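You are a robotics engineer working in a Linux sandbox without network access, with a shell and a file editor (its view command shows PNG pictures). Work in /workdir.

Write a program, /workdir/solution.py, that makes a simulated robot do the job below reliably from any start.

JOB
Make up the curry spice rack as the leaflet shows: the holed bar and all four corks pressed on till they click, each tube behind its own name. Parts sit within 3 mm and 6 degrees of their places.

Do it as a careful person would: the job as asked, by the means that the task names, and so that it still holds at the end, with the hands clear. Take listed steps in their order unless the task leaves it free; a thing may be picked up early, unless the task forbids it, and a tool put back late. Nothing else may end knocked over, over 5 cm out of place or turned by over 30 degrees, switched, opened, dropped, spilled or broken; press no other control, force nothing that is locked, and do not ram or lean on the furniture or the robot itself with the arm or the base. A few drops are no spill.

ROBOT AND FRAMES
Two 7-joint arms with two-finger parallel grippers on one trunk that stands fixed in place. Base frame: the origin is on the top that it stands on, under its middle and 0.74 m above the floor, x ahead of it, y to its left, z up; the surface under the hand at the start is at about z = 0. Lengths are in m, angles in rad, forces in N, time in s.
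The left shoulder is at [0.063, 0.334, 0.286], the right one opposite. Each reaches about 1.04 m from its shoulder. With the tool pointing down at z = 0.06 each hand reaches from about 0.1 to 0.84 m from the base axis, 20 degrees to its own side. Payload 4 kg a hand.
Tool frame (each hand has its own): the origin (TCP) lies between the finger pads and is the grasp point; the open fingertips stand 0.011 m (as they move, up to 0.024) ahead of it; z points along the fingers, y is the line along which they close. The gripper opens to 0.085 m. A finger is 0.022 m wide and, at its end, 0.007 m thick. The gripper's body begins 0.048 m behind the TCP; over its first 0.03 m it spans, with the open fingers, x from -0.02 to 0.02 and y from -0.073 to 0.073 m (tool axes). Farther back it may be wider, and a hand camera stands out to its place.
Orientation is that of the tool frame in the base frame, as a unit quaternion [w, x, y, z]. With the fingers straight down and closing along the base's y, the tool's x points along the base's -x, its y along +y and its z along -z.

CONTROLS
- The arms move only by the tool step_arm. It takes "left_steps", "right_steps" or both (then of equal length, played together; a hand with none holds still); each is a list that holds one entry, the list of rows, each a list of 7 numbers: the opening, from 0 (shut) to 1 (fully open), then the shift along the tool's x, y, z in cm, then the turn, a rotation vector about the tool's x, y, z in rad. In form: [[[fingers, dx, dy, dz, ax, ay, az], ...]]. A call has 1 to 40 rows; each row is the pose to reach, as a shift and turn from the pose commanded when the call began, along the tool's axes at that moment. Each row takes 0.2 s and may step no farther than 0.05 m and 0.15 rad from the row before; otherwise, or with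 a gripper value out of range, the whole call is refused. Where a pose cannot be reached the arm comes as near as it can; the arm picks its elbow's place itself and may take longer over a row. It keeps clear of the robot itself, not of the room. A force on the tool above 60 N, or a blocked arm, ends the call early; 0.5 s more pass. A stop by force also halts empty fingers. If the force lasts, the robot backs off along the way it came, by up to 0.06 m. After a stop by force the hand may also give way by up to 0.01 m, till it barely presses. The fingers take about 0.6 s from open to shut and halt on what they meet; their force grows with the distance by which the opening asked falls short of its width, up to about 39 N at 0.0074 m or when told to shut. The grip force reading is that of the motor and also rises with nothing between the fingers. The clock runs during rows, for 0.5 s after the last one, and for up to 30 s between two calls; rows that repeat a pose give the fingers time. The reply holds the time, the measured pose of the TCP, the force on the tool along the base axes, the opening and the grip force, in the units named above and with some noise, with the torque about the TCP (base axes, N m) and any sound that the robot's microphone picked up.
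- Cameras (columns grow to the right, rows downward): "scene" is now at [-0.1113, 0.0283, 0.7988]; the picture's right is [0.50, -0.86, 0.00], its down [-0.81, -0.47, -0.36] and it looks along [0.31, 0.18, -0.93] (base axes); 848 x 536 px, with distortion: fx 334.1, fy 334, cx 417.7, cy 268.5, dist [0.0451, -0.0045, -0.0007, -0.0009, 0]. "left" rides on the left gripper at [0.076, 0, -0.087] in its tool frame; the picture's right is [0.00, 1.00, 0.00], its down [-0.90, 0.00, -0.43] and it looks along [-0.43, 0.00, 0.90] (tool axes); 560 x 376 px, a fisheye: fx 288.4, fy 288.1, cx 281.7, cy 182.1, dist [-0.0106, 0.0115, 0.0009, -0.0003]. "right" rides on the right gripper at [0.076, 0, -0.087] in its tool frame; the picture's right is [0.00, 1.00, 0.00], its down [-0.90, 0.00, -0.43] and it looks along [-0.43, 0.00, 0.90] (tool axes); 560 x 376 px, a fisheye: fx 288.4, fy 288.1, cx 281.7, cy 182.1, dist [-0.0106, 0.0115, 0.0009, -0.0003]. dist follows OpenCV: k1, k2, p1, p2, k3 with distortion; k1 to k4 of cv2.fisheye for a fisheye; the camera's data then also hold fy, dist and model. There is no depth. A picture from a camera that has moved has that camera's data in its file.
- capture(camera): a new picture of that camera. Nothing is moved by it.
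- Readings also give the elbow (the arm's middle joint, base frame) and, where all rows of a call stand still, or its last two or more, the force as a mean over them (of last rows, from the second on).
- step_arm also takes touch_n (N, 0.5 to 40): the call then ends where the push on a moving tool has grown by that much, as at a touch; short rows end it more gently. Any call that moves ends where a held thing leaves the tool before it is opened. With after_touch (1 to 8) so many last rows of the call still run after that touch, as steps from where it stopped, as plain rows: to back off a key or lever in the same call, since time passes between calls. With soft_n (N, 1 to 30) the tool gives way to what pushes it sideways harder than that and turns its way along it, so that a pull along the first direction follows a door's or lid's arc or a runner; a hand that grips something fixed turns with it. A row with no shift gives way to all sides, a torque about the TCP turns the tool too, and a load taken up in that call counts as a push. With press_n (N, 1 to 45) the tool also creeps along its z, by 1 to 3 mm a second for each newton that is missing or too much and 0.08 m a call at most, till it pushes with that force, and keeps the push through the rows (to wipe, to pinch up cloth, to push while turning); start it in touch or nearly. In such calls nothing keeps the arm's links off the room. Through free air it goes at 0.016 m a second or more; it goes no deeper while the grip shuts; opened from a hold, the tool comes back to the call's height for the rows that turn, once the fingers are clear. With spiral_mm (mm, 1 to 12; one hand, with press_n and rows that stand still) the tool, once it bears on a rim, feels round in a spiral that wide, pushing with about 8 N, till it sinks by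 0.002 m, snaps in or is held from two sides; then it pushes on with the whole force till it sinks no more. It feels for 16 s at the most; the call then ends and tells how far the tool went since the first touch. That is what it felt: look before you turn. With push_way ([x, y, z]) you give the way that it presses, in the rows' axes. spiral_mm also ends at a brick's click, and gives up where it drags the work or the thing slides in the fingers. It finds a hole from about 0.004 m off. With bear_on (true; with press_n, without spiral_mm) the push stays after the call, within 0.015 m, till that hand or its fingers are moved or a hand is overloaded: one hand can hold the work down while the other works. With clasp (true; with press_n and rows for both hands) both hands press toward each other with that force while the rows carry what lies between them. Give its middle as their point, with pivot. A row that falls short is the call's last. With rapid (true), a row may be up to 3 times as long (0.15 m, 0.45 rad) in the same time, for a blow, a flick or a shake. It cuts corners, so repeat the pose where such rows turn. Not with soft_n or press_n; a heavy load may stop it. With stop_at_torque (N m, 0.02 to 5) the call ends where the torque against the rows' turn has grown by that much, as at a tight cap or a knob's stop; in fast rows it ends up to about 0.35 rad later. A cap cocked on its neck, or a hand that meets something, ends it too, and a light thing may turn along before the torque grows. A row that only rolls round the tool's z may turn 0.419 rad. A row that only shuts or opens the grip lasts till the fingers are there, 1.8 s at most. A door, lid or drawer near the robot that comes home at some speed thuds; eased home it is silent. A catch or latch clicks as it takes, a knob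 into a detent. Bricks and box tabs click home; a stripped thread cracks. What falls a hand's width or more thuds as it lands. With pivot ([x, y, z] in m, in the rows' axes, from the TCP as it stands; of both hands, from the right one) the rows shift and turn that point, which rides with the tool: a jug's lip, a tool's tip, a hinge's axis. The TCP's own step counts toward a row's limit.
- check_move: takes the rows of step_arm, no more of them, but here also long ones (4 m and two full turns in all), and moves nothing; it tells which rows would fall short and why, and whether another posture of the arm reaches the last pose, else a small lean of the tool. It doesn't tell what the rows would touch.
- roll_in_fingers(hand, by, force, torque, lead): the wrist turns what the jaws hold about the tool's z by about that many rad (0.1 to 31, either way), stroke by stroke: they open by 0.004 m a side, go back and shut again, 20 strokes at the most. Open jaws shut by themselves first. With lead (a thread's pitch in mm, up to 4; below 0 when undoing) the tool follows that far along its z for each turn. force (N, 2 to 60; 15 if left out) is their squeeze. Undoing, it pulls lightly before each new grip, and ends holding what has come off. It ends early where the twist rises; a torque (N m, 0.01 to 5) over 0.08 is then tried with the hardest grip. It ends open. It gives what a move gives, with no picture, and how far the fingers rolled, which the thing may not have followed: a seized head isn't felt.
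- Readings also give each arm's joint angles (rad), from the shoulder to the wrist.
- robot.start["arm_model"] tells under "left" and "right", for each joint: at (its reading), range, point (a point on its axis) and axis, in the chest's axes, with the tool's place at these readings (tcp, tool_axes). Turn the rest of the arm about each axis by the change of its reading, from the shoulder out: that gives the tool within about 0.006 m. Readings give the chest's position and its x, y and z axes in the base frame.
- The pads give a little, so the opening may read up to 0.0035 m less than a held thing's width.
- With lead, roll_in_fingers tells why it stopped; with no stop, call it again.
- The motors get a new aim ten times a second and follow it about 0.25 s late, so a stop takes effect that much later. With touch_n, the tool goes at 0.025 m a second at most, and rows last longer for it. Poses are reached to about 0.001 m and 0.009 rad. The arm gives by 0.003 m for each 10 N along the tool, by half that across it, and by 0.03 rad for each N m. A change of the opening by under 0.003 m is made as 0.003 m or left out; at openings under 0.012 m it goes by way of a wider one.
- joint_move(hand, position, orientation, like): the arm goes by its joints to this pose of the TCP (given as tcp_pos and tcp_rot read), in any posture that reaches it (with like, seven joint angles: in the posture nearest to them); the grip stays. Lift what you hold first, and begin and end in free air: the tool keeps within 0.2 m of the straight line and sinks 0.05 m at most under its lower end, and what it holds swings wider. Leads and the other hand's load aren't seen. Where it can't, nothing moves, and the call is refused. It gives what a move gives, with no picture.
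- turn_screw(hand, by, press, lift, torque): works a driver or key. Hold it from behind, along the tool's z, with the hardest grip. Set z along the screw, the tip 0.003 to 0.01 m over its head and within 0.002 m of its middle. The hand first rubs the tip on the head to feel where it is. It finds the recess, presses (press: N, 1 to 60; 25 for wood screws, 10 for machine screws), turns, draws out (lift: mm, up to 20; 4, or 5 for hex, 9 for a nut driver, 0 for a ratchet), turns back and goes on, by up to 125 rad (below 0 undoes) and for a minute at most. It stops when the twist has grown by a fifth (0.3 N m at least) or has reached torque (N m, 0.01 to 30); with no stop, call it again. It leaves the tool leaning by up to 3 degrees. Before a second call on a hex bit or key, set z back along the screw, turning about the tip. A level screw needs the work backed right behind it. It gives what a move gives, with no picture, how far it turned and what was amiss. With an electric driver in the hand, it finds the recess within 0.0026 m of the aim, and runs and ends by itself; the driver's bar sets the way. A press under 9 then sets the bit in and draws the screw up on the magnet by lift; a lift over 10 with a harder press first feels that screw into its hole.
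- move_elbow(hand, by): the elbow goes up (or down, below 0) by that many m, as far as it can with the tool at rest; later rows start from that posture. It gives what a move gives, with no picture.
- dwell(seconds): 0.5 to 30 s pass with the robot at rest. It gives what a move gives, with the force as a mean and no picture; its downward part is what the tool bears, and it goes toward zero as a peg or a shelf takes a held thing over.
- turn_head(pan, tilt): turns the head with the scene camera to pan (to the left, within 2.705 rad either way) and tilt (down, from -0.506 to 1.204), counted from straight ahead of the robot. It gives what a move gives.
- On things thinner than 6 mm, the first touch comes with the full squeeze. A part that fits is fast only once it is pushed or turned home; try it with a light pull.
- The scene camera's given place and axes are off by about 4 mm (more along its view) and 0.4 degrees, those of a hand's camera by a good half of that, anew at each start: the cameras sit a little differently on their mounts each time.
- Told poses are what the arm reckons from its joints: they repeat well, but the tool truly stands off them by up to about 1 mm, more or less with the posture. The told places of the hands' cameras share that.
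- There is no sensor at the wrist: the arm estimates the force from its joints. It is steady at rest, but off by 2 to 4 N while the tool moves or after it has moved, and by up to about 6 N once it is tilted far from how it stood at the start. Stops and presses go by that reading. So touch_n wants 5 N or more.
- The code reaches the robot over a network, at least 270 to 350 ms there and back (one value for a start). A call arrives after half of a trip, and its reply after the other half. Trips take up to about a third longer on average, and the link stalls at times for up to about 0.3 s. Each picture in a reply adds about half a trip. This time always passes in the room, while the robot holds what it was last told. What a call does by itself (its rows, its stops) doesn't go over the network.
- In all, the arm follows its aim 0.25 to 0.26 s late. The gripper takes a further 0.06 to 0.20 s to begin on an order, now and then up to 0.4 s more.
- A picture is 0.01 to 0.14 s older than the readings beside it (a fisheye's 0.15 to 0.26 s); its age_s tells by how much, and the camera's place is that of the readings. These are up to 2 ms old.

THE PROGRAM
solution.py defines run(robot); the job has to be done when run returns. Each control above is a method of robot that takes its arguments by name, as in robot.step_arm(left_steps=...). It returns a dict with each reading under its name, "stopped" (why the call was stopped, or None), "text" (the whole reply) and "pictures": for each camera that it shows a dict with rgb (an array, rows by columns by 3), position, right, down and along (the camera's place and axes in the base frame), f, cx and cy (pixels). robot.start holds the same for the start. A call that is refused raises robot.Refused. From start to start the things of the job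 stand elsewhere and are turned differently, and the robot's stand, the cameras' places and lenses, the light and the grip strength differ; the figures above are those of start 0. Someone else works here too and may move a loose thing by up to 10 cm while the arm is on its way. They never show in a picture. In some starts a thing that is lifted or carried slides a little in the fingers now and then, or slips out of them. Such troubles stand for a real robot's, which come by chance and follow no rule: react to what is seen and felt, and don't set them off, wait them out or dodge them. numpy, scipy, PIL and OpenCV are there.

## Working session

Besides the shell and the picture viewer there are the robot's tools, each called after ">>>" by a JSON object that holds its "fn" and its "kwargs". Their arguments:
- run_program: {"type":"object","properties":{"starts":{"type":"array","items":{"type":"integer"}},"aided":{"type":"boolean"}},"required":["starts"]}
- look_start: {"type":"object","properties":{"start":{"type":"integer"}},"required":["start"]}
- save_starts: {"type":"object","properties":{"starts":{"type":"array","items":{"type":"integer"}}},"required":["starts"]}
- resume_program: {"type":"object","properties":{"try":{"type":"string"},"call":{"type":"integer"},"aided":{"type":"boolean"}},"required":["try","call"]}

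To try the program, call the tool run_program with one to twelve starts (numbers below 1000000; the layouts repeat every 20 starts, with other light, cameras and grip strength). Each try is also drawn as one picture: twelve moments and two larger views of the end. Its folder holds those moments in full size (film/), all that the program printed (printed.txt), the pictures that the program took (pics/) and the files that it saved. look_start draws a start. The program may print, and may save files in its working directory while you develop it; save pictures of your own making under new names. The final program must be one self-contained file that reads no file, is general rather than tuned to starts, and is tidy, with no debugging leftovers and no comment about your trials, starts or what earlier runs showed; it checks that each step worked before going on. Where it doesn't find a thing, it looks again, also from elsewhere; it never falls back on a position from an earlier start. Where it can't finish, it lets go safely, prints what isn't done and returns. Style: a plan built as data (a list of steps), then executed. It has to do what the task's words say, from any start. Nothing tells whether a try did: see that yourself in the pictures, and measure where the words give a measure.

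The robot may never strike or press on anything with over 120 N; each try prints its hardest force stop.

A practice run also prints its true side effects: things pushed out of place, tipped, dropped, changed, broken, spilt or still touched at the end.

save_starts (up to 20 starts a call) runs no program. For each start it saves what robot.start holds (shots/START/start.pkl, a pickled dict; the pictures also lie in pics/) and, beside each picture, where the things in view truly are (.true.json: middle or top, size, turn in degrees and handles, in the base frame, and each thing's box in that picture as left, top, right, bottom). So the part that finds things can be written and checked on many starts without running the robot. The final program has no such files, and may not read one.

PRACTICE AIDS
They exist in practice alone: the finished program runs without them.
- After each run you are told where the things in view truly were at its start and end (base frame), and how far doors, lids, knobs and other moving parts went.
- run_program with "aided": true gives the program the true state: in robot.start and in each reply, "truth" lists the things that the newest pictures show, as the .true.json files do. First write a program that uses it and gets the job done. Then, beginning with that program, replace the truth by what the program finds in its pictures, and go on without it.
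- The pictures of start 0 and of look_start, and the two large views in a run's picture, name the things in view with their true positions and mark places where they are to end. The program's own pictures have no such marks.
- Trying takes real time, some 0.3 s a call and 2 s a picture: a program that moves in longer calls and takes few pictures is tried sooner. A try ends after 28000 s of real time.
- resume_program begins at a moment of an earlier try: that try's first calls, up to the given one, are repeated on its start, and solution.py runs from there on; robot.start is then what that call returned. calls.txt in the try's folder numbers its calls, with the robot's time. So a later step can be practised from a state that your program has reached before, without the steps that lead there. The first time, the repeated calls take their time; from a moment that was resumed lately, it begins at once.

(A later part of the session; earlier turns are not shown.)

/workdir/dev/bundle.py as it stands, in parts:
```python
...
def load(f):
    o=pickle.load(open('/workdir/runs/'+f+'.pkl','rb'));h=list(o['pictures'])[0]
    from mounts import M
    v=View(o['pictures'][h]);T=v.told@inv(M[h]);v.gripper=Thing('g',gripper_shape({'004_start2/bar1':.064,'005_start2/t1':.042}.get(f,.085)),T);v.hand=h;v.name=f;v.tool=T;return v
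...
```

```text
[224 480s] CHECK right hand would fall short: row 13, 14 (row 13: the arm would meet the other arm; short by 0.159 m and 0.0 rad; another posture of the arm reaches the last pose)
[224 480s] grasp right 2.11 [ 1.43  0.58  0.04 -2.09  0.  ] [0.93 0.45 0.15 0.65 0.  ] False
[225 480s] grasp right 2.36 [ 1.33  0.58  0.04 -2.    0.17] [1.03 0.48 0.15 0.55 0.17] True
[228 492s] refine cork q=0.96 at [0.1437 0.2449 0.    ] d=[ 2.  -1.6  0. ] r=[0. 0. 0.] ERR [-0.3 -0.1  0. ] yaw 55.0 tilt 0/0.0
[230 495s] refine cork q=0.59 at [0.1439 0.2452 0.    ] d=[0.2 0.4 0. ] r=[0. 0. 0.] ERR [-0.1  0.2  0. ] yaw 55.0 tilt 0/0.0
[236 508s] held cork q=0.52 at [0.3263 0.0283 0.1601] d=[ 0.1 -0.1  0.3] r=[-0.  0.  0.] ERR [-0.7  0.2  0.1] yaw 43.4 tilt 0/0.2
[236 508s] refine rack q=0.83 at [ 0.3494 -0.0234  0.    ] d=[0.  0.1 0. ] r=[ 0.   0.  -0.1] ERR [-0.6 -0.4  0. ] yaw -0.4 tilt 0/0.0
[238 510s] held cork q=0.56 at [0.3267 0.0276 0.1342] d=[-0.6  0.2  0.1] r=[-0.  -0.1  0. ] ERR [-0.3 -0.4  0.2] yaw 43.4 tilt 0/0.2
[238 510s] refine rack q=0.80 at [ 0.3497 -0.0235  0.    ] d=[ 0.3 -0.1  0. ] r=[0.  0.  0.1] ERR [-0.3 -0.5  0. ] yaw -0.3 tilt 0/0.0
[238 510s] off [ 0.9 -0.5  0.2] [ 0.004 -0.001 -0.004]
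[240 514s] short 1.2 [-0.2 -0.3  1.9]
[242 517s] STEP press cork cardamom
[245 523s] press 15 [-0.2 -3.3 15.8] [1.1 1.2 0.4] 0
[246 525s] press 20 [-0.7 -4.2 19.6] [1.3 1.3 0.3] 0
[247 526s] HEARD snap
[247 526s] press 25 [-1.7 -4.8 23.1] [ 1.4  1.5 -0.6] 1

start 4: the program crashed; ended at 86 s after 28 calls; force stops 0; side effects: none; picture: runs/008_start4/film.png
truly, at the start (base frame, m): spice rack middle [0.141, 0.022, 0.04], turned -96.0 degrees; turmeric tube middle [0.262, -0.246, 0.063], turned -123.0 degrees; chilli tube middle [0.319, -0.159, 0.063], turned -123.0 degrees; cumin tube middle [0.234, -0.29, 0.063], turned -123.0 degrees; cardamom tube middle [0.291, -0.203, 0.063], turned -123.0 degrees; holed bar middle [0.252, 0.22, 0.006], turned -85.0 degrees; cork stopper middle [0.045, -0.081, 0.013], turned 53.0 degrees; cork stopper middle [0.056, 0.2, 0.013], turned 98.0 degrees; cork stopper middle [0.345, 0.165, 0.013], turned -116.0 degrees; cork stopper middle [0.282, -0.039, 0.013], turned -30.0 degrees; cumin storage tin middle [0.501, -0.38, 0.06], turned -96.0 degrees; cardamom storage tin middle [0.502, -0.5, 0.06], turned -96.0 degrees; leaflet middle [0.484, 0.004, 0.133], turned -89.0 degrees; filling block middle [0.277, -0.225, 0.015], turned -123.0 degrees; chilli storage tin middle [0.504, 0.38, 0.06], turned -94.0 degrees
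truly, at the end (base frame, m): spice rack middle [0.175, -0.037, 0.04], turned -93.0 degrees; turmeric tube middle [0.262, -0.246, 0.063], turned -123.0 degrees; chilli tube middle [0.319, -0.159, 0.063], turned -123.0 degrees; cumin tube middle [0.234, -0.29, 0.063], turned -123.0 degrees; cardamom tube middle [0.291, -0.203, 0.063], turned -123.0 degrees; holed bar middle [0.252, 0.22, 0.006], turned -85.0 degrees; cork stopper middle [0.045, -0.081, 0.013], turned 53.0 degrees; cork stopper middle [0.056, 0.2, 0.013], turned 98.0 degrees; cork stopper middle [0.345, 0.165, 0.013], turned -116.0 degrees; cork stopper middle [0.282, -0.039, 0.013], turned -30.0 degrees; leaflet middle [0.484, 0.004, 0.133], turned -89.0 degrees; filling block middle [0.277, -0.225, 0.015], turned -123.0 degrees
 0. 0.]
[6 21s] seek tin q=0.55 at [ 0.4967 -0.4915  0.    ] d=[ 496.7 -491.5    0. ] r=[0. 0. 0.]
[6 21s] seek tin q=0.33 at [0. 0. 0.] d=[0. 0. 0.] r=[0. 0. 0.]
[6 21s] seek tin q=0.33 at [0. 0. 0.] d=[0. 0. 0.] r=[0. 0. 0.]
[6 21s] STEP calibrate left
[9 34s] seek rack q=0.92 at [0.1399 0.022  0.    ] d=[-1.4 -2.   0. ] r=[0.  0.  0.1] ERR [-1.1  0.  -0. ] yaw -0.5 tilt 0/0.0
[11 39s] seek rack q=0.92 at [0.1481 0.0109 0.    ] d=[  8.2 -11.1   0. ] r=[0.  0.  0.6] ERR [-26.9  47.9  -0. ] yaw -3.0 tilt 0/0.0
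[13 43s] seek rack q=0.35 at [0.1481 0.0109 0.    ] d=[0. 0. 0.] r=[0. 0. 0.] ERR [-26.9  47.9  -0. ] yaw -3.0 tilt 0/0.0
[15 47s] seek rack q=0.35 at [0.1481 0.0109 0.    ] d=[0. 0. 0.] r=[0. 0. 0.] ERR [-26.9  47.9  -0. ] yaw -3.0 tilt 0/0.0
[17 51s] seek rack q=0.35 at [0.1481 0.0109 0.    ] d=[0. 0. 0.] r=[0. 0. 0.] ERR [-26.9  47.9  -0. ] yaw -3.0 tilt 0/0.0
[17 51s] mount [6.71 9.56 3.91] [-3.4  0.1 -0.9] 2
[17 51s] calib rack q=0.91 at [0.1532 0.0228 0.    ] d=[0. 0. 0.] r=[0. 0. 0.] ERR [-21.8  59.8  -0. ] yaw -3.1 tilt 0/0.0
[17 51s] STEP calibrate right
[20 68s] seek rack q=0.35 at [0.1532 0.0228 0.    ] d=[0. 0. 0.] r=[0. 0. 0.] ERR [-21.8  59.8  -0. ] yaw -3.1 tilt 0/0.0
[22 72s] seek rack q=0.35 at [0.1532 0.0228 0.    ] d=[0. 0. 0.] r=[0. 0. 0.] ERR [-21.8  59.8  -0. ] yaw -3.1 tilt 0/0.0
[24 76s] seek rack q=0.35 at [0.1532 0.0228 0.    ] d=[0. 0. 0.] r=[0. 0. 0.] ERR [-21.8  59.8  -0. ] yaw -3.1 tilt 0/0.0
[26 81s] seek rack q=0.35 at [0.1532 0.0228 0.    ] d=[0. 0. 0.] r=[0. 0. 0.] ERR [-21.8  59.8  -0. ] yaw -3.1 tilt 0/0.0
[28 85s] seek rack q=0.35 at [0.1532 0.0228 0.    ] d=[0. 0. 0.] r=[0. 0. 0.] ERR [-21.8  59.8  -0. ] yaw -3.1 tilt 0/0.0
Traceback (most recent call last):
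  File "solution.py", line 1184, in run
    action(job, *details)
    ~~~~~~^^^^^^^^^^^^^^^
  File "solution.py", line 1117, in calibrate
    hand.mount, match = fit_mount(views, parts, self.table.others(parts))
                        ~~~~~~~~~^^^^^^^^^^^^^^^^^^^^^^^^^^^^^^^^^^^^^^^^
  File "solution.py", line 538, in fit_mount
    return twist((state * spread)[:6]), min(np.mean(abs(e) < 0.9) for e, _ in errors())
                                        ~~~^^^^^^^^^^^^^^^^^^^^^^^^^^^^^^^^^^^^^^^^^^^^
ValueError: min() iterable argument is empty

start 5: the program ran to its end; ended at 495 s after 235 calls; force stops 0; side effects: none; picture: runs/008_start5/film.png
truly, at the start (base frame, m): spice rack middle [0.354, 0.029, 0.04], turned -47.0 degrees; turmeric tube middle [0.237, -0.253, 0.063], turned -125.0 degrees; chilli tube middle [0.297, -0.168, 0.063], turned -125.0 degrees; cumin tube middle [0.208, -0.296, 0.063], turned -125.0 degrees; cardamom tube middle [0.267, -0.21, 0.063], turned -125.0 degrees; holed bar middle [0.403, 0.256, 0.006], turned -87.0 degrees; cork stopper middle [0.177, 0.048, 0.013], turned -97.0 degrees; cork stopper middle [0.317, 0.205, 0.013], turned -15.0 degrees; cork stopper middle [0.462, 0.234, 0.013], turned -82.0 degrees; cork stopper middle [0.466, 0.16, 0.013], turned 175.0 degrees; leaflet middle [0.61, 0.019, 0.133], turned -90.0 degrees; filling block middle [0.252, -0.232, 0.015], turned -125.0 degrees; cumin storage tin middle [0.651, -0.33, 0.06], turned -96.0 degrees; chilli storage tin middle [0.654, 0.43, 0.06], turned -94.0 degrees
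truly, at the end (base frame, m): spice rack middle [0.353, 0.03, 0.04], turned -47.0 degrees; turmeric tube middle [0.313, 0.072, 0.07], turned -46.0 degrees; chilli tube middle [0.34, 0.044, 0.07], turned -46.0 degrees; cumin tube middle [0.366, 0.016, 0.07], turned -47.0 degrees; cardamom tube middle [0.392, -0.011, 0.07], turned -46.0 degrees; holed bar middle [0.353, 0.03, 0.076], turned -47.0 degrees; cork stopper middle [0.313, 0.072, 0.127], turned -68.0 degrees; cork stopper middle [0.392, -0.011, 0.127], turned -17.0 degrees; cork stopper middle [0.34, 0.044, 0.127], turned -85.0 degrees; cork stopper middle [0.366, 0.016, 0.127], turned 174.0 degrees; leaflet middle [0.61, 0.019, 0.133], turned -90.0 degrees; filling block middle [0.252, -0.232, 0.015], turned -125.0 degrees; cumin storage tin middle [0.651, -0.33, 0.06], turned -96.0 degrees
 1.  20.3] [ 1.7 -1.4  0.2] 0
[183 400s] HEARD snap
[183 400s] press 25 [-2.4  1.9 24.3] [ 1.8 -1.4 -0.6] 1
[184 402s] STEP fit cork cumin
[187 408s] grasp left 0.23 [-0.4   0.44  0.04  0.01  0.  ] [-0.8   0.44  0.15  0.38  0.  ] True
[189 417s] refine cork q=0.91 at [0.4646 0.1597 0.    ] d=[-0.6  0.2  0. ] r=[0. 0. 0.] ERR [-1.4 -0.3  0. ] yaw 5.0 tilt 0/0.0
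[191 419s] refine cork q=0.74 at [0.4658 0.1594 0.    ] d=[ 1.2 -0.3  0. ] r=[0. 0. 0.] ERR [-0.2 -0.6  0. ] yaw 5.0 tilt 0/0.0
[197 429s] held cork q=0.71 at [0.3655 0.0165 0.159 ] d=[-0.2 -0.6  0.3] r=[-0.  0. -0.] ERR [0.4 0.5 0. ] yaw -40.9 tilt 0/0.4
[197 429s] refine rack q=0.79 at [0.3531 0.0308 0.    ] d=[0.4 0.4 0. ] r=[0.  0.  0.1] ERR [0.1 0.8 0. ] yaw 0.3 tilt 0/0.0
[199 431s] held cork q=0.64 at [0.3663 0.0174 0.1333] d=[-0.3 -0.3  0.2] r=[-0.  -0.1 -0. ] ERR [ 0.3  0.5 -0.7] yaw -40.9 tilt 0/0.2
[199 431s] refine rack q=0.71 at [0.3529 0.0306 0.    ] d=[-0.2 -0.2  0. ] r=[0.  0.  0.1] ERR [-0.1  0.6  0. ] yaw 0.4 tilt 0/0.0
[199 431s] off [ 0.2 -0.7 -0.7] [-0.002  0.003 -0.006]
[201 435s] short 0.7 [ 0.6 -0.9  1.6]
[203 438s] STEP press cork cumin
[207 445s] press 15 [-1.3  0.6 16. ] [ 1.5 -1.8  0.4] 0
[208 446s] press 20 [-0.6  0.1 19.7] [ 1.5 -1.7  0.2] 0
[209 448s] HEARD snap
[209 448s] press 25 [-1.9  1.1 24.9] [ 1.5 -1.8 -0.6] 1
[210 450s] STEP fit cork cardamom
[213 456s] grasp left 0.28 [-0.45  0.29  0.04  0.07  0.  ] [-0.8   0.48  0.15  0.39  0.  ] True
[215 463s] refine cork q=0.72 at [0.3179 0.2051 0.    ] d=[0.8 0.2 0. ] r=[0. 0. 0.] ERR [0.9 0.1 0. ] yaw 15.0 tilt 0/0.0
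[217 466s] refine cork q=0.74 at [0.3179 0.2047 0.    ] d=[ 0.  -0.4  0. ] r=[0. 0. 0.] ERR [ 0.9 -0.3  0. ] yaw 15.0 tilt 0/0.0
[223 477s] held cork q=0.71 at [ 0.3927 -0.011   0.1592] d=[-0.7 -0.3  0.3] r=[ 0.   0.2 -0. ] ERR [-0.3  0.1 -0.8] yaw -30.3 tilt 0/0.2
[223 477s] refine rack q=0.79 at [0.3528 0.0305 0.    ] d=[-0.1 -0.   0. ] r=[ 0.  0. -0.] ERR [-0.2  0.5  0. ] yaw 0.4 tilt 0/0.0
[225 478s] held cork q=0.72 at [ 0.3917 -0.01    0.1334] d=[-0.2  0.3  0.2] r=[-0.  0.  0.] ERR [-0.3  0.  -0.6] yaw -30.2 tilt 0/0.1
[225 478s] refine rack q=0.78 at [0.3526 0.0303 0.    ] d=[-0.2 -0.2  0. ] r=[ 0.  0. -0.] ERR [-0.4  0.3  0. ] yaw 0.3 tilt 0/0.0
[225 478s] off [ 0.9 -0.8 -0.6] [0.001 0.001 0.009]
[227 483s] short 0.8 [-0.2  0.   2.5]
[229 486s] STEP press cork cardamom
[233 492s] press 15 [-1.   0.7 14.1] [ 1.6 -0.8  0.4] 0
[234 494s] HEARD snap
[234 494s] press 20 [-1.   0.1 19.2] [ 1.5 -1.1 -0.6] 1

start 6: the program ran to its end; ended at 110 s after 42 calls; force stops 0; side effects: none; picture: runs/008_start6/film.png
truly, at the start (base frame, m): spice rack middle [0.342, 0.0, 0.04], turned 37.0 degrees; turmeric tube middle [0.274, -0.266, 0.063], turned -127.0 degrees; chilli tube middle [0.337, -0.183, 0.063], turned -127.0 degrees; cumin tube middle [0.242, -0.307, 0.063], turned -127.0 degrees; cardamom tube middle [0.305, -0.224, 0.063], turned -127.0 degrees; holed bar middle [0.372, 0.252, 0.006], turned -87.0 degrees; cork stopper middle [0.179, 0.154, 0.013], turned 77.0 degrees; cork stopper middle [0.304, 0.201, 0.013], turned 51.0 degrees; cork stopper middle [0.17, 0.214, 0.013], turned -59.0 degrees; cork stopper middle [0.199, 0.082, 0.013], turned -82.0 degrees; cumin storage tin middle [0.651, -0.38, 0.06], turned -96.0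 degrees; filling block middle [0.29, -0.245, 0.015], turned -127.0 degrees; leaflet middle [0.597, 0.023, 0.133], turned -84.0 degrees; cardamom storage tin middle [0.652, -0.5, 0.06], turned -96.0 degrees; chilli storage tin middle [0.654, 0.38, 0.06], turned -94.0 degrees
truly, at the end (base frame, m): spice rack middle [0.342, 0.0, 0.04], turned 37.0 degrees; turmeric tube middle [0.274, -0.266, 0.063], turned -127.0 degrees; chilli tube middle [0.337, -0.183, 0.063], turned -127.0 degrees; cumin tube middle [0.242, -0.307, 0.063], turned -127.0 degrees; cardamom tube middle [0.305, -0.224, 0.063], turned -127.0 degrees; holed bar middle [0.368, 0.252, 0.006], turned -87.0 degrees; cork stopper middle [0.179, 0.154, 0.013], turned 77.0 degrees; cork stopper middle [0.304, 0.201, 0.013], turned 51.0 degrees; cork stopper middle [0.17, 0.214, 0.013], turned -59.0 degrees; cork stopper middle [0.199, 0.082, 0.013], turned -82.0 degrees; chilli storage tin middle [0.654, 0.38, 0.06], turned -94.0 degrees; leaflet middle [0.597, 0.023, 0.133], turned -84.0 degrees; turmeric storage tin middle [0.663, 0.5, 0.06], turned -85.0 degrees
RR [0.1 0.5 0. ] yaw -0.7 tilt 0/0.0
[10 33s] seek rack q=0.50 at [0.3413 0.0014 0.    ] d=[-0.8  0.9  0. ] r=[ 0.  0. -0.] ERR [-0.7  1.4  0. ] yaw -0.7 tilt 0/0.0
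[12 37s] seek rack q=0.52 at [0.3421 0.0014 0.    ] d=[0.8 0.  0. ] r=[0.  0.  0.2] ERR [0.1 1.4 0. ] yaw -0.5 tilt 0/0.0
[14 41s] seek rack q=0.45 at [0.3396 0.0015 0.    ] d=[-2.5  0.1  0. ] r=[ 0.  0. -0.] ERR [-2.4  1.5  0. ] yaw -0.5 tilt 0/0.0
[16 46s] seek rack q=0.56 at [0.34   0.0012 0.    ] d=[ 0.4 -0.3  0. ] r=[0.  0.  0.2] ERR [-2.   1.2  0. ] yaw -0.3 tilt 0/0.0
[16 46s] mount [ 0.41  0.33 -5.75] [-1.4  1.8 -0.3] 5
[16 46s] calib rack q=0.92 at [0.3413 0.001  0.    ] d=[0. 0. 0.] r=[0. 0. 0.] ERR [-0.7  1.   0. ] yaw -0.4 tilt 0/0.0
[16 46s] STEP calibrate right
[19 61s] seek rack q=0.84 at [0.3456 0.0023 0.    ] d=[4.4 1.3 0. ] r=[ 0.   0.  -0.2] ERR [3.6 2.3 0. ] yaw -0.6 tilt 0/0.0
[21 65s] seek rack q=0.70 at [0.3422 0.0044 0.    ] d=[-3.4  2.2  0. ] r=[ 0.  0. -0.] ERR [0.2 4.4 0. ] yaw -0.6 tilt 0/0.0
[23 69s] seek rack q=0.81 at [0.3373 0.0026 0.    ] d=[-4.9 -1.9  0. ] r=[0. 0. 0.] ERR [-4.7  2.6  0. ] yaw -0.6 tilt 0/0.0
[25 73s] seek rack q=0.53 at [ 0.3382 -0.0016  0.    ] d=[ 0.9 -4.1  0. ] r=[ 0.   0.  -0.1] ERR [-3.8 -1.6  0. ] yaw -0.7 tilt 0/0.0
[27 77s] seek rack q=0.84 at [ 0.3412 -0.0044  0.    ] d=[ 3.  -2.8  0. ] r=[ 0.   0.  -0.1] ERR [-0.8 -4.4  0. ] yaw -0.8 tilt 0/0.0
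[27 77s] mount [ 2.32  1.92 -1.82] [-1.8  6.7 -1.5] 5
[27 77s] calib rack q=0.87 at [0.3419 0.0001 0.    ] d=[0. 0. 0.] r=[0. 0. 0.] ERR [-0.1  0.1  0. ] yaw -0.5 tilt 0/0.0
[27 77s] STEP fit bar
[30 86s] CHECK left hand would fall short: row 13, 14 (row 13: joint 6, 7 at its end (1 is at the shoulder); short by 0.007 m and 0.384 rad; another posture of the arm reaches the last pose)
[30 86s] grasp left 0.27 [-0.25  0.32  0.02 -0.87  0.  ] [-0.86  0.43  0.09 -1.24  0.  ] False
[31 86s] grasp right 0.88 [1.08 0.66 0.02 0.14 0.  ] [ 0.86  0.43  0.09 -0.63  0.  ] True
[34 99s] refine bar q=0.97 at [0.3724 0.2516 0.    ] d=[-0.3  0.6  0. ] r=[0. 0. 0.] ERR [ 0.4 -0.4  0. ] yaw -0.2 tilt 0/0.0
[36 101s] refine bar q=0.95 at [0.3723 0.2517 0.    ] d=[-0.1  0.   0. ] r=[ 0.   0.  -0.1] ERR [ 0.3 -0.3  0. ] yaw -0.3 tilt 0/0.0
[40 109s] STOPPED stopped in row 5 (right hand): the held thing left the tool; the commanded pose is now the measured one
[40 109s] SETBACK the right hand didn't get through: stopped in row 5 (right hand): the held thing left the tool; the commanded pose is now the measured one

start 7: the program ran to its end; ended at 466 s after 231 calls; force stops 0; side effects: none; picture: runs/008_start7/film.png
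truly, at the start (base frame, m): spice rack middle [0.221, -0.012, 0.04], turned -82.0 degrees; turmeric tube middle [0.212, -0.35, 0.063], turned -117.0 degrees; chilli tube middle [0.259, -0.257, 0.063], turned -117.0 degrees; cumin tube middle [0.189, -0.396, 0.063], turned -117.0 degrees; cardamom tube middle [0.236, -0.303, 0.063], turned -117.0 degrees; holed bar middle [0.356, -0.076, 0.006], turned -62.0 degrees; cork stopper middle [0.041, 0.215, 0.013], turned -2.0 degrees; cork stopper middle [0.189, 0.161, 0.013], turned -132.0 degrees; cork stopper middle [0.29, 0.164, 0.013], turned 32.0 degrees; cork stopper middle [0.128, -0.006, 0.013], turned 171.0 degrees; leaflet middle [0.577, -0.143, 0.133], turned -93.0 degrees; cumin storage tin middle [0.601, -0.43, 0.06], turned -96.0 degrees; filling block middle [0.224, -0.326, 0.015], turned -117.0 degrees; cardamom storage tin middle [0.602, -0.55, 0.06], turned -96.0 degrees; chilli storage tin middle [0.604, 0.33, 0.06], turned -94.0 degrees
truly, at the end (base frame, m): spice rack middle [0.221, -0.011, 0.04], turned -82.0 degrees; turmeric tube middle [0.213, 0.046, 0.07], turned -82.0 degrees; chilli tube middle [0.218, 0.007, 0.07], turned -81.0 degrees; cumin tube middle [0.224, -0.029, 0.07], turned -82.0 degrees; cardamom tube middle [0.229, -0.067, 0.07], turned -82.0 degrees; holed bar middle [0.221, -0.011, 0.076], turned -82.0 degrees; cork stopper middle [0.041, 0.215, 0.013], turned -2.0 degrees; cork stopper middle [0.218, 0.007, 0.127], turned -137.0 degrees; cork stopper middle [0.213, 0.046, 0.127], turned 40.0 degrees; cork stopper middle [0.128, -0.006, 0.013], turned 171.0 degrees
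16, 17, 18, 19 (row 9: joint 6, 7 at its end (1 is at the shoulder); short by 0.004 m and 0.105 rad; another posture of the arm reaches the last pose)
[224 448s] grasp right 3.48 [ 1.25  0.37  0.04  2.01 -0.17] [ 0.96  0.3   0.15  0.36 -0.17] False
[225 448s] CHECK left hand would fall short: row 10, 11, 12, 13, 14, 15, 16, 17, 18, 19 (row 10: joint 6, 7 at its end (1 is at the shoulder); short by 0.003 m and 0.122 rad; another posture of the arm reaches the last pose)
[225 448s] grasp left 3.54 [-1.24  0.37  0.04 -1.77 -0.17] [-1.1   0.34  0.15  0.08 -0.17] False
[226 448s] CHECK right hand would fall short: row 9, 10, 12, 13, 14, 15, 16, 17, 18, 19, 20, 21 (row 9: joint 6, 7 at its end (1 is at the shoulder); short by 0.005 m and 0.209 rad; another posture of the arm reaches the last pose)
[226 448s] grasp right 3.7 [1.61 0.55 0.04 2.44 0.  ] [1.07 0.34 0.15 0.25 0.  ] False
[227 448s] CHECK right hand would fall short: row 10, 11, 12, 13, 14, 15, 16, 17, 18 (row 10: joint 6, 7 at its end (1 is at the shoulder); short by 0.005 m and 0.262 rad; another posture of the arm reaches the last pose)
[227 448s] grasp right 4.01 [ 1.21  0.35  0.04  1.53 -0.17] [ 0.96  0.3   0.15  0.36 -0.17] False
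[228 448s] CHECK right hand would fall short: row 10, 11, 12, 13, 14, 15, 16, 17, 18 (row 10: joint 6, 7 at its end (1 is at the shoulder); short by 0.002 m and 0.087 rad; another posture of the arm reaches the last pose)
[228 448s] grasp right 4.15 [ 1.23  0.36  0.04  1.78 -0.17] [ 0.96  0.3   0.15  0.36 -0.17] False
[229 448s] CHECK left hand would fall short: row 10, 11, 12, 13, 14, 15, 16, 17, 18, 19 (row 10: joint 6, 7 at its end (1 is at the shoulder); short by 0.005 m and 0.297 rad; another posture of the arm reaches the last pose)
[229 448s] grasp left 4.22 [-1.22  0.36  0.04 -1.52 -0.17] [-1.1   0.34  0.15  0.08 -0.17] False
[230 448s] CHECK left hand would fall short: row 11, 12, 13, 14, 15, 16 (row 11: the arm would meet the robot's body; short by 0.01 m and 0.716 rad; another posture of the arm reaches the last pose)
[230 448s] grasp left 4.23 [-1.21  0.34  0.04 -1.27 -0.17] [-1.1   0.34  0.15  0.08 -0.17] False
[231 448s] CHECK right hand would fall short: row 9, 10, 11, 12, 13, 14, 15, 16, 17, 18, 19, 20, 21 (row 9: joint 6, 7 at its end (1 is at the shoulder); short by 0.002 m and 0.087 rad; another posture of the arm reaches the last pose)
[231 448s] grasp right 4.24 [1.64 0.49 0.04 2.41 0.17] [1.16 0.39 0.15 0.16 0.17] False
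[231 448s] SETBACK no grasp

start 8: the program ran to its end; ended at 120 s after 44 calls; force stops 0; side effects: none; picture: runs/008_start8/film.png
truly, at the start (base frame, m): spice rack middle [0.234, 0.087, 0.04], turned -163.0 degrees; turmeric tube middle [0.414, -0.297, 0.063], turned -85.0 degrees; chilli tube middle [0.404, -0.193, 0.063], turned -85.0 degrees; cumin tube middle [0.419, -0.349, 0.063], turned -85.0 degrees; cardamom tube middle [0.409, -0.245, 0.063], turned -85.0 degrees; holed bar middle [0.323, 0.269, 0.006], turned -96.0 degrees; cork stopper middle [0.093, 0.216, 0.013], turned -130.0 degrees; cork stopper middle [0.291, -0.03, 0.013], turned -100.0 degrees; cork stopper middle [0.326, -0.123, 0.013], turned 10.0 degrees; cork stopper middle [0.211, -0.072, 0.013], turned 112.0 degrees; leaflet middle [0.548, 0.101, 0.133], turned -91.0 degrees; filling block middle [0.411, -0.271, 0.015], turned -85.0 degrees; cumin storage tin middle [0.651, -0.38, 0.06], turned -96.0 degrees; cardamom storage tin middle [0.652, -0.5, 0.06], turned -96.0 degrees; chilli storage tin middle [0.654, 0.38, 0.06], turned -94.0 degrees
truly, at the end (base frame, m): spice rack middle [0.234, 0.087, 0.04], turned -163.0 degrees; turmeric tube middle [0.414, -0.297, 0.063], turned -85.0 degrees; chilli tube middle [0.404, -0.193, 0.063], turned -85.0 degrees; cumin tube middle [0.419, -0.349, 0.063], turned -85.0 degrees; cardamom tube middle [0.409, -0.245, 0.063], turned -85.0 degrees; holed bar middle [0.247, 0.143, 0.024], turned -143.0 degrees; cork stopper middle [0.093, 0.216, 0.013], turned -130.0 degrees; cork stopper middle [0.291, -0.03, 0.013], turned -100.0 degrees; cork stopper middle [0.326, -0.123, 0.013], turned 10.0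 degrees; cork stopper middle [0.211, -0.072, 0.013], turned 112.0 degrees; leaflet middle [0.548, 0.101, 0.133], turned -91.0 degrees; filling block middle [0.411, -0.271, 0.015], turned -85.0 degrees
.5 -5.8 -0. ] yaw -0.2 tilt 0/0.0
[10 34s] seek rack q=0.46 at [0.2361 0.0829 0.    ] d=[3.6 1.7 0. ] r=[ 0.   0.  -0.1] ERR [ 2.1 -4.1 -0. ] yaw -0.4 tilt 0/0.0
[12 38s] seek rack q=0.58 at [0.2383 0.0855 0.    ] d=[2.3 2.6 0. ] r=[0.  0.  0.2] ERR [ 4.3 -1.5 -0. ] yaw -0.1 tilt 0/0.0
[14 42s] seek rack q=0.52 at [0.2342 0.0888 0.    ] d=[-4.1  3.3  0. ] r=[ 0.   0.  -0.2] ERR [ 0.2  1.8 -0. ] yaw -0.3 tilt 0/0.0
[16 47s] seek rack q=0.72 at [0.2317 0.0884 0.    ] d=[-2.5 -0.4  0. ] r=[ 0.   0.  -0.1] ERR [-2.3  1.4 -0. ] yaw -0.4 tilt 0/0.0
[16 47s] mount [ 1.95  0.72 -3.28] [-4.8  8.7 -5.9] 5
[16 47s] calib rack q=0.89 at [0.2337 0.0854 0.    ] d=[0. 0. 0.] r=[0. 0. 0.] ERR [-0.3 -1.6 -0. ] yaw 0.3 tilt 0/0.0
[16 47s] STEP calibrate right
[19 63s] seek rack q=0.70 at [0.2348 0.0862 0.    ] d=[1.1 0.8 0. ] r=[ 0.   0.  -0.3] ERR [ 0.8 -0.8 -0. ] yaw -0.0 tilt 0/0.0
[21 67s] seek rack q=0.46 at [0.2348 0.0867 0.    ] d=[-0.   0.5  0. ] r=[ 0.   0.  -0.1] ERR [ 0.8 -0.3 -0. ] yaw -0.2 tilt 0/0.0
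[23 72s] seek rack q=0.52 at [0.2334 0.0878 0.    ] d=[-1.4  1.2  0. ] r=[0.  0.  0.1] ERR [-0.6  0.8 -0. ] yaw -0.1 tilt 0/0.0
[25 76s] seek rack q=0.47 at [0.2337 0.0863 0.    ] d=[ 0.3 -1.5  0. ] r=[ 0.  0. -0.] ERR [-0.3 -0.7 -0. ] yaw -0.1 tilt 0/0.0
[27 80s] seek rack q=0.63 at [0.2337 0.0851 0.    ] d=[-0.  -1.2  0. ] r=[0.  0.  0.2] ERR [-0.3 -1.9 -0. ] yaw 0.1 tilt 0/0.0
[27 80s] mount [-0.42  2.11 -4.51] [-0.3  3.4  0.5] 5
[27 80s] calib rack q=0.92 at [0.2341 0.0862 0.    ] d=[0. 0. 0.] r=[0. 0. 0.] ERR [ 0.1 -0.8 -0. ] yaw -0.0 tilt 0/0.0
[27 80s] STEP fit bar
[31 91s] CHECK left hand would fall short: row 14 (row 14: the arm would meet the robot's body; short by 0.028 m and 0.0 rad; another posture of the arm reaches the last pose)
[31 91s] grasp left 0.94 [-0.22  0.27  0.02 -1.05  0.  ] [-0.95  0.3   0.09 -1.49  0.  ] False
[32 91s] grasp right 0.98 [ 1.16  0.65  0.02 -0.09  0.  ] [ 1.17  0.45  0.09 -1.28  0.  ] True
[35 104s] refine bar q=0.99 at [0.323  0.2689 0.    ] d=[ 0.4 -1.3  0. ] r=[ 0.   0.  -0.4] ERR [-0.  -0.1  0. ] yaw -0.2 tilt 0/0.0
[37 107s] refine bar q=0.98 at [0.3227 0.2691 0.    ] d=[-0.3  0.2  0. ] r=[ 0.  0. -0.] ERR [-0.3  0.1  0. ] yaw -0.3 tilt 0/0.0
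[42 118s] STOPPED stopped in row 13 (right hand): the held thing left the tool; the commanded pose is now the measured one
[42 118s] SETBACK the right hand didn't get through: stopped in row 13 (right hand): the held thing left the tool; the commanded pose is now the measured one

start 9: the program ran to its end; ended at 464 s after 212 calls; force stops 0; side effects: none; picture: runs/008_start9/film.png
truly, at the start (base frame, m): spice rack middle [0.244, 0.138, 0.04], turned -84.0 degrees; turmeric tube middle [0.222, -0.211, 0.063], turned -106.0 degrees; chilli tube middle [0.252, -0.111, 0.063], turned -106.0 degrees; cumin tube middle [0.208, -0.261, 0.063], turned -106.0 degrees; cardamom tube middle [0.237, -0.161, 0.063], turned -106.0 degrees; holed bar middle [0.345, 0.22, 0.006], turned -99.0 degrees; cork stopper middle [0.088, 0.005, 0.013], turned -65.0 degrees; cork stopper middle [0.328, 0.008, 0.013], turned -99.0 degrees; cork stopper middle [0.176, -0.026, 0.013], turned -171.0 degrees; cork stopper middle [0.106, 0.098, 0.013], turned 111.0 degrees; leaflet middle [0.553, 0.164, 0.133], turned -96.0 degrees; cumin storage tin middle [0.601, -0.28, 0.06], turned -96.0 degrees; cardamom storage tin middle [0.602, -0.4, 0.06], turned -96.0 degrees; filling block middle [0.23, -0.186, 0.015], turned -106.0 degrees; chilli storage tin middle [0.604, 0.48, 0.06], turned -94.0 degrees
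truly, at the end (base frame, m): spice rack middle [0.245, 0.138, 0.04], turned -84.0 degrees; turmeric tube middle [0.24, 0.195, 0.07], turned -85.0 degrees; chilli tube middle [0.243, 0.157, 0.07], turned -84.0 degrees; cumin tube middle [0.247, 0.119, 0.07], turned -84.0 degrees; cardamom tube middle [0.251, 0.082, 0.07], turned -84.0 degrees; holed bar middle [0.245, 0.138, 0.076], turned -84.0 degrees; cork stopper middle [0.088, 0.005, 0.013], turned -65.0 degrees; cork stopper middle [0.243, 0.157, 0.127], turned -108.0 degrees; cork stopper middle [0.24, 0.195, 0.127], turned -164.0 degrees; cork stopper middle [0.247, 0.119, 0.127], turned 102.0 degrees
1.1 -0.2] 1
[156 354s] STEP fit cork chilli
[160 364s] grasp left 0.09 [-0.87  0.42  0.04 -0.04  0.  ] [-0.75  0.25  0.15 -0.31  0.  ] True
[162 373s] refine cork q=0.94 at [0.3283 0.0093 0.    ] d=[-1.   1.2  0. ] r=[0. 0. 0.] ERR [0.3 1.3 0. ] yaw -81.0 tilt 0/0.0
[164 375s] refine cork q=0.90 at [0.328  0.0091 0.    ] d=[-0.3 -0.2  0. ] r=[0. 0. 0.] ERR [-0.   1.1  0. ] yaw -81.0 tilt 0/0.0
[170 385s] held cork q=0.82 at [0.2433 0.1578 0.1601] d=[0.4 0.  0.1] r=[-0.  -0.2 -0. ] ERR [-0.6  0.8  0.1] yaw 24.0 tilt 0/0.5
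[170 385s] refine rack q=0.75 at [0.2451 0.1387 0.    ] d=[-0.4 -0.2  0. ] r=[ 0.   0.  -0.3] ERR [0.1 0.7 0. ] yaw -0.4 tilt 0/0.0
[172 387s] held cork q=0.76 at [0.2433 0.1579 0.1342] d=[-0.   0.1  0.1] r=[-0.  -0.2 -0. ] ERR [-0.7  0.9  0.2] yaw 23.5 tilt 0/0.1
[172 387s] refine rack q=0.74 at [0.2448 0.139  0.    ] d=[-0.3  0.3  0. ] r=[ 0.  0. -0.] ERR [-0.2  1.   0. ] yaw -0.4 tilt 0/0.0
[172 387s] off [-0.1 -0.4  0.2] [-0.001 -0.001 -0.002]
[174 391s] short 1.0 [-0.5  0.9  1.4]
[176 394s] STEP press cork chilli
[180 400s] press 15 [-1.1  1.3 14.6] [ 1.  -1.5  0.6] 0
[181 402s] HEARD snap
[181 402s] press 20 [-1.3  1.2 18.3] [ 1.  -1.2 -0.3] 1
[182 403s] STEP fit cork cumin
[185 410s] grasp right 0.52 [ 1.47  0.43  0.04 -0.03  0.  ] [1.18 0.49 0.15 0.09 0.  ] True
[187 420s] refine cork q=0.89 at [0.106  0.0982 0.    ] d=[ 1.  -0.4  0. ] r=[0. 0. 0.] ERR [0.  0.2 0. ] yaw 69.0 tilt 0/0.0
[189 423s] refine cork q=0.90 at [0.1066 0.0982 0.    ] d=[ 0.6 -0.   0. ] r=[0. 0. 0.] ERR [0.6 0.2 0. ] yaw 69.0 tilt 0/0.0
[195 433s] held cork q=0.88 at [0.2465 0.1203 0.1606] d=[ 0.1 -0.3  0.1] r=[-0.  0. -0.] ERR [0.5 0.3 0.6] yaw -6.0 tilt 0/0.2
[195 433s] refine rack q=0.85 at [0.2451 0.1389 0.    ] d=[ 0.3 -0.1  0. ] r=[0.  0.  0.3] ERR [0.1 0.9 0. ] yaw -0.1 tilt 0/0.0
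[197 435s] held cork q=0.90 at [0.2476 0.12   0.1339] d=[-0.6  0.5 -0.1] r=[-0.  -0.1  0. ] ERR [ 0.6  0.  -0.1] yaw -5.9 tilt 0/0.1
[197 435s] refine rack q=0.82 at [0.2454 0.1386 0.    ] d=[ 0.3 -0.3  0. ] r=[0. 0. 0.] ERR [0.4 0.6 0. ] yaw -0.0 tilt 0/0.0
[197 435s] off [-0.2  0.3 -0.1] [0.001 0.    0.002]
[199 440s] short 1.5 [ 0.3 -1.2  0.5]
[201 442s] STEP press cork cumin
[205 448s] press 15 [-0.8 -1.5 15.3] [0.4 1.4 1. ] 0
[206 450s] press 20 [-1.4 -2.4 20.3] [0.7 2.1 0.7] 0
[207 452s] HEARD snap
[207 452s] press 25 [-1.5 -3.9 23.5] [ 0.7  1.8 -0.3] 1
[208 453s] STEP fit cork cardamom
[210 462s] SETBACK no grasp
[211 462s] SETBACK no grasp
[212 462s] SETBACK no grasp
```

View /workdir/runs/008_start8/film.png

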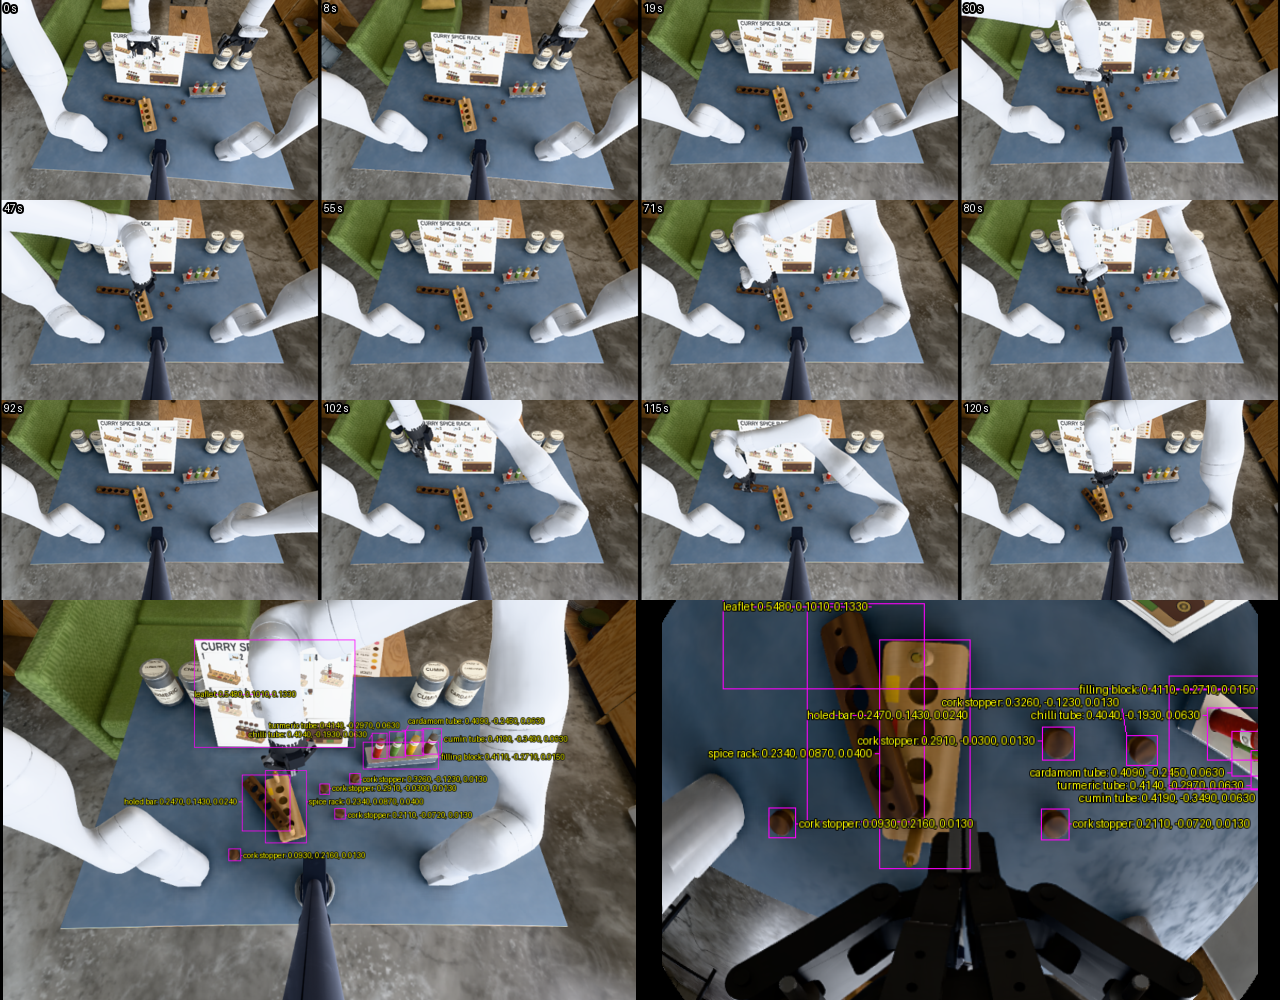

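```bash
cd /workdir; grep -h "CHECK\|SETBACK\|STOPPED\|REFUSED" runs/008_start[0359]/printed.txt | cut -c1-200; tail -8 runs/008_start8/calls.txt | cut -c1-300; python3 - <<'EOF'
import pickle,glob,numpy as np
np.set_printoptions(suppress=True,linewidth=200)
for s in (1,7):
  print(s)
  for f in sorted(glob.glob(f'runs/008_start{s}/cap*.pkl')):
    l,o=pickle.load(open(f,'rb'))
    if 'scene' in o['pictures']: print(f[-7:-4],np.round(l['left_joint angles'],2),np.round(l['right_joint angles'],2))
st=pickle.load(open('shots/1/start.pkl','rb'))
for k,v in st['arm_model'].items():
    print(k)
    if isinstance(v,dict):
        for a,b in v.items(): print(' ',a,np.round(b,4).tolist())
EOF
```

```text
[37 108s] SETBACK the bar is no longer where it was
[66 179s] CHECK right hand would fall short: row 11, 12, 13, 14, 15, 16 (row 11: the arm would meet the robot's body; short by 0.055 m and 0.454 rad; another posture of the arm reaches the last pose)
[134 314s] SETBACK didn't go in
[55 138s] CHECK left hand would fall short: row 8, 9, 10, 11, 13, 14, 15, 16, 17, 18 (row 8: joint 6, 7 at its end (1 is at the shoulder); short by 0.009 m and 0.401 rad; another posture of the arm re
[56 138s] CHECK left hand would fall short: row 17, 18, 19, 20 (row 17: joint 6, 7 at its end (1 is at the shoulder); short by 0.007 m and 1.414 rad; another posture of the arm reaches the last pose)
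[57 138s] CHECK left hand would fall short: row 8, 9, 10, 12, 13, 14, 15, 16, 17, 18 (row 8: joint 6, 7 at its end (1 is at the shoulder); short by 0.007 m and 0.262 rad; another posture of the arm re
[58 138s] CHECK left hand would fall short: row 8, 9, 10, 11, 12, 15, 16, 17, 18 (row 8: joint 6, 7 at its end (1 is at the shoulder); short by 0.013 m and 0.576 rad; another posture of the arm reache
[59 138s] CHECK left hand would fall short: row 17, 18, 19, 20 (row 17: joint 6, 7 at its end (1 is at the shoulder); short by 0.008 m and 1.222 rad; another posture of the arm reaches the last pose)
[60 138s] CHECK left hand would fall short: row 17, 18, 19, 20 (row 17: joint 6, 7 at its end (1 is at the shoulder); short by 0.006 m and 1.588 rad; another posture of the arm reaches the last pose)
[99 231s] CHECK left hand would fall short: row 8, 9, 10, 11, 12, 15, 16, 17, 18 (row 8: joint 6, 7 at its end (1 is at the shoulder); short by 0.012 m and 0.506 rad; another posture of the arm reache
[100 231s] CHECK left hand would fall short: row 17, 18, 19, 20 (row 17: joint 6, 7 at its end (1 is at the shoulder); short by 0.01 m and 1.396 rad; another posture of the arm reaches the last pose)
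[101 231s] CHECK right hand would fall short: row 14, 15 (row 14: the arm would meet the robot's body; short by 0.021 m and 1.1 rad; another posture of the arm reaches the last pose)
[102 231s] CHECK left hand would fall short: row 8, 9, 10, 11, 13, 14, 15, 16, 17, 18 (row 8: joint 6, 7 at its end (1 is at the shoulder); short by 0.008 m and 0.349 rad; another posture of the arm r
[103 231s] CHECK left hand would fall short: row 17, 18, 19, 20 (row 17: joint 6, 7 at its end (1 is at the shoulder); short by 0.009 m and 1.588 rad; another posture of the arm reaches the last pose)
[123 278s] CHECK left hand would fall short: row 8, 9, 10, 12, 13, 14, 15, 16, 17, 18 (row 8: joint 6, 7 at its end (1 is at the shoulder); short by 0.006 m and 0.314 rad; another posture of the arm r
[197 428s] CHECK right hand would fall short: row 12, 13, 14, 15 (row 12: the arm would meet the robot's body; short by 0.027 m and 1.449 rad; another posture of the arm reaches the last pose)
[224 480s] CHECK right hand would fall short: row 13, 14 (row 13: the arm would meet the other arm; short by 0.159 m and 0.0 rad; another posture of the arm reaches the last pose)
[76 176s] CHECK right hand would fall short: row 14, 15 (row 14: joint 6, 7 at its end (1 is at the shoulder); short by 0.012 m and 0.75 rad; another posture of the arm reaches the last pose)
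[210 462s] SETBACK no grasp
[211 462s] SETBACK no grasp
[212 462s] SETBACK no grasp
37 107.2 s capture
38 108.6 s step_arm
39 111.3 s step_arm
40 113.2 s step_arm
41 115.1 s step_arm
42 118.4 s step_arm
43 118.8 s capture
44 119.4 s capture
1
006 [-1.35  0.12 -0.05  1.56  0.01  1.46  0.4 ] [-1.22  0.11  0.1   1.57 -0.01  1.46  0.42]
030 [-0.72  0.11  0.67  1.59 -0.07  1.46  0.5 ] [-2.24  0.3  -1.24  1.54  0.29  1.5   0.09]
055 [-0.64  0.12  0.78  1.59 -0.09  1.46  0.53] [-2.24  0.3  -1.24  1.54  0.29  1.5   0.09]
074 [-0.64  0.12  0.78  1.59 -0.09  1.46  0.52] [-1.47  0.12 -0.19  1.56  0.02  1.47  0.38]
093 [-0.64  0.12  0.78  1.59 -0.09  1.46  0.52] [-1.18  0.12  0.14  1.57 -0.02  1.46  0.42]
112 [-0.64  0.12  0.78  1.59 -0.09  1.46  0.52] [-1.13  0.11  0.19  1.57 -0.02  1.46  0.43]
133 [-0.64  0.12  0.78  1.59 -0.09  1.46  0.52] [-1.    0.11  0.35  1.58 -0.04  1.46  0.45]
170 [-0.77  0.12  0.61  1.58 -0.07  1.47  0.48] [-1.    0.11  0.35  1.58 -0.04  1.46  0.45]
197 [-0.82  0.11  0.56  1.58 -0.06  1.46  0.48] [-1.    0.11  0.35  1.58 -0.04  1.46  0.45]
210 [-0.82  0.11  0.56  1.58 -0.06  1.46  0.48] [-1.    0.11  0.35  1.58 -0.04  1.46  0.45]
223 [-0.82  0.11  0.56  1.58 -0.06  1.46  0.48] [-1.    0.11  0.35  1.58 -0.04  1.46  0.45]
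7
006 [-1.23  0.11  0.08  1.57 -0.01  1.46  0.41] [-1.24  0.11  0.08  1.57 -0.01  1.46  0.42]
031 [-0.69  0.12  0.71  1.58 -0.08  1.47  0.5 ] [-2.3   0.46 -1.53  1.54  0.46  1.57 -0.12]
057 [-0.65  0.12  0.75  1.59 -0.09  1.47  0.51] [-2.3   0.46 -1.53  1.54  0.46  1.57 -0.12]
077 [-0.39  0.16  1.08  1.59 -0.14  1.48  0.58] [-2.3   0.46 -1.53  1.54  0.46  1.57 -0.12]
097 [-0.27  0.19  1.26  1.59 -0.18  1.49  0.64] [-2.3   0.46 -1.52  1.54  0.46  1.57 -0.11]
117 [-0.19  0.26  1.44  1.6  -0.26  1.51  0.74] [-2.3   0.46 -1.52  1.54  0.46  1.57 -0.11]
137 [-0.19  0.28  1.45  1.59 -0.27  1.52  0.75] [-2.3   0.46 -1.52  1.54  0.46  1.57 -0.11]
163 [-0.18  0.28  1.45  1.59 -0.27  1.52  0.75] [-2.29  0.58 -1.67  1.54  0.58  1.65 -0.25]
193 [-0.19  0.27  1.45  1.59 -0.27  1.52  0.75] [-2.24  0.69 -1.79  1.54  0.68  1.74 -0.38]
206 [-0.19  0.27  1.45  1.59 -0.27  1.52  0.75] [-2.24  0.69 -1.79  1.54  0.68  1.74 -0.38]
219 [-0.19  0.27  1.45  1.59 -0.27  1.52  0.75] [-2.24  0.69 -1.79  1.54  0.68  1.74 -0.38]
left
  at [-0.7203, 0.4917, -1.2648, 1.5528, 0.4718, 1.4425, 2.571]
  range [[-3.0543, 3.0543], [-2.1991, 2.1991], [-3.0543, 3.0543], [0.0349, 2.5307], [-3.0543, 3.0543], [-2.042, 2.042], [-3.0543, 3.0543]]
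  point [[0.06, 0.33, -0.1283], [0.0565, 0.334, 0.0], [0.1269, 0.4043, 0.1855], [0.1988, 0.4649, 0.3738], [0.37, 0.3482, 0.3504], [0.4584, 0.2913, 0.337], [0.4586, 0.2911, 0.1695]]
  axis [[0.0, 0.0, -1.0], [-0.6596, 0.7516, 0.0], [0.3549, 0.3114, 0.8815], [0.4332, 0.7808, -0.4502], [0.8348, -0.5359, -0.1263], [0.5403, 0.8415, 0.0007], [0.0018, -0.0004, -1.0]]Traceback (most recent call last):
  File "<stdin>", line 12, in <module>
    return _wrapfunc(a, 'round', decimals=decimals, out=out)
    return _wrapit(obj, method, *args, **kwds)
    result = getattr(arr, method)(*args, **kwds)
numpy._core._exceptions._UFuncOutputCastingError: Cannot cast ufunc 'multiply' output from dtype('float64') to dtype('bool') with casting rule 'same_kind'
```

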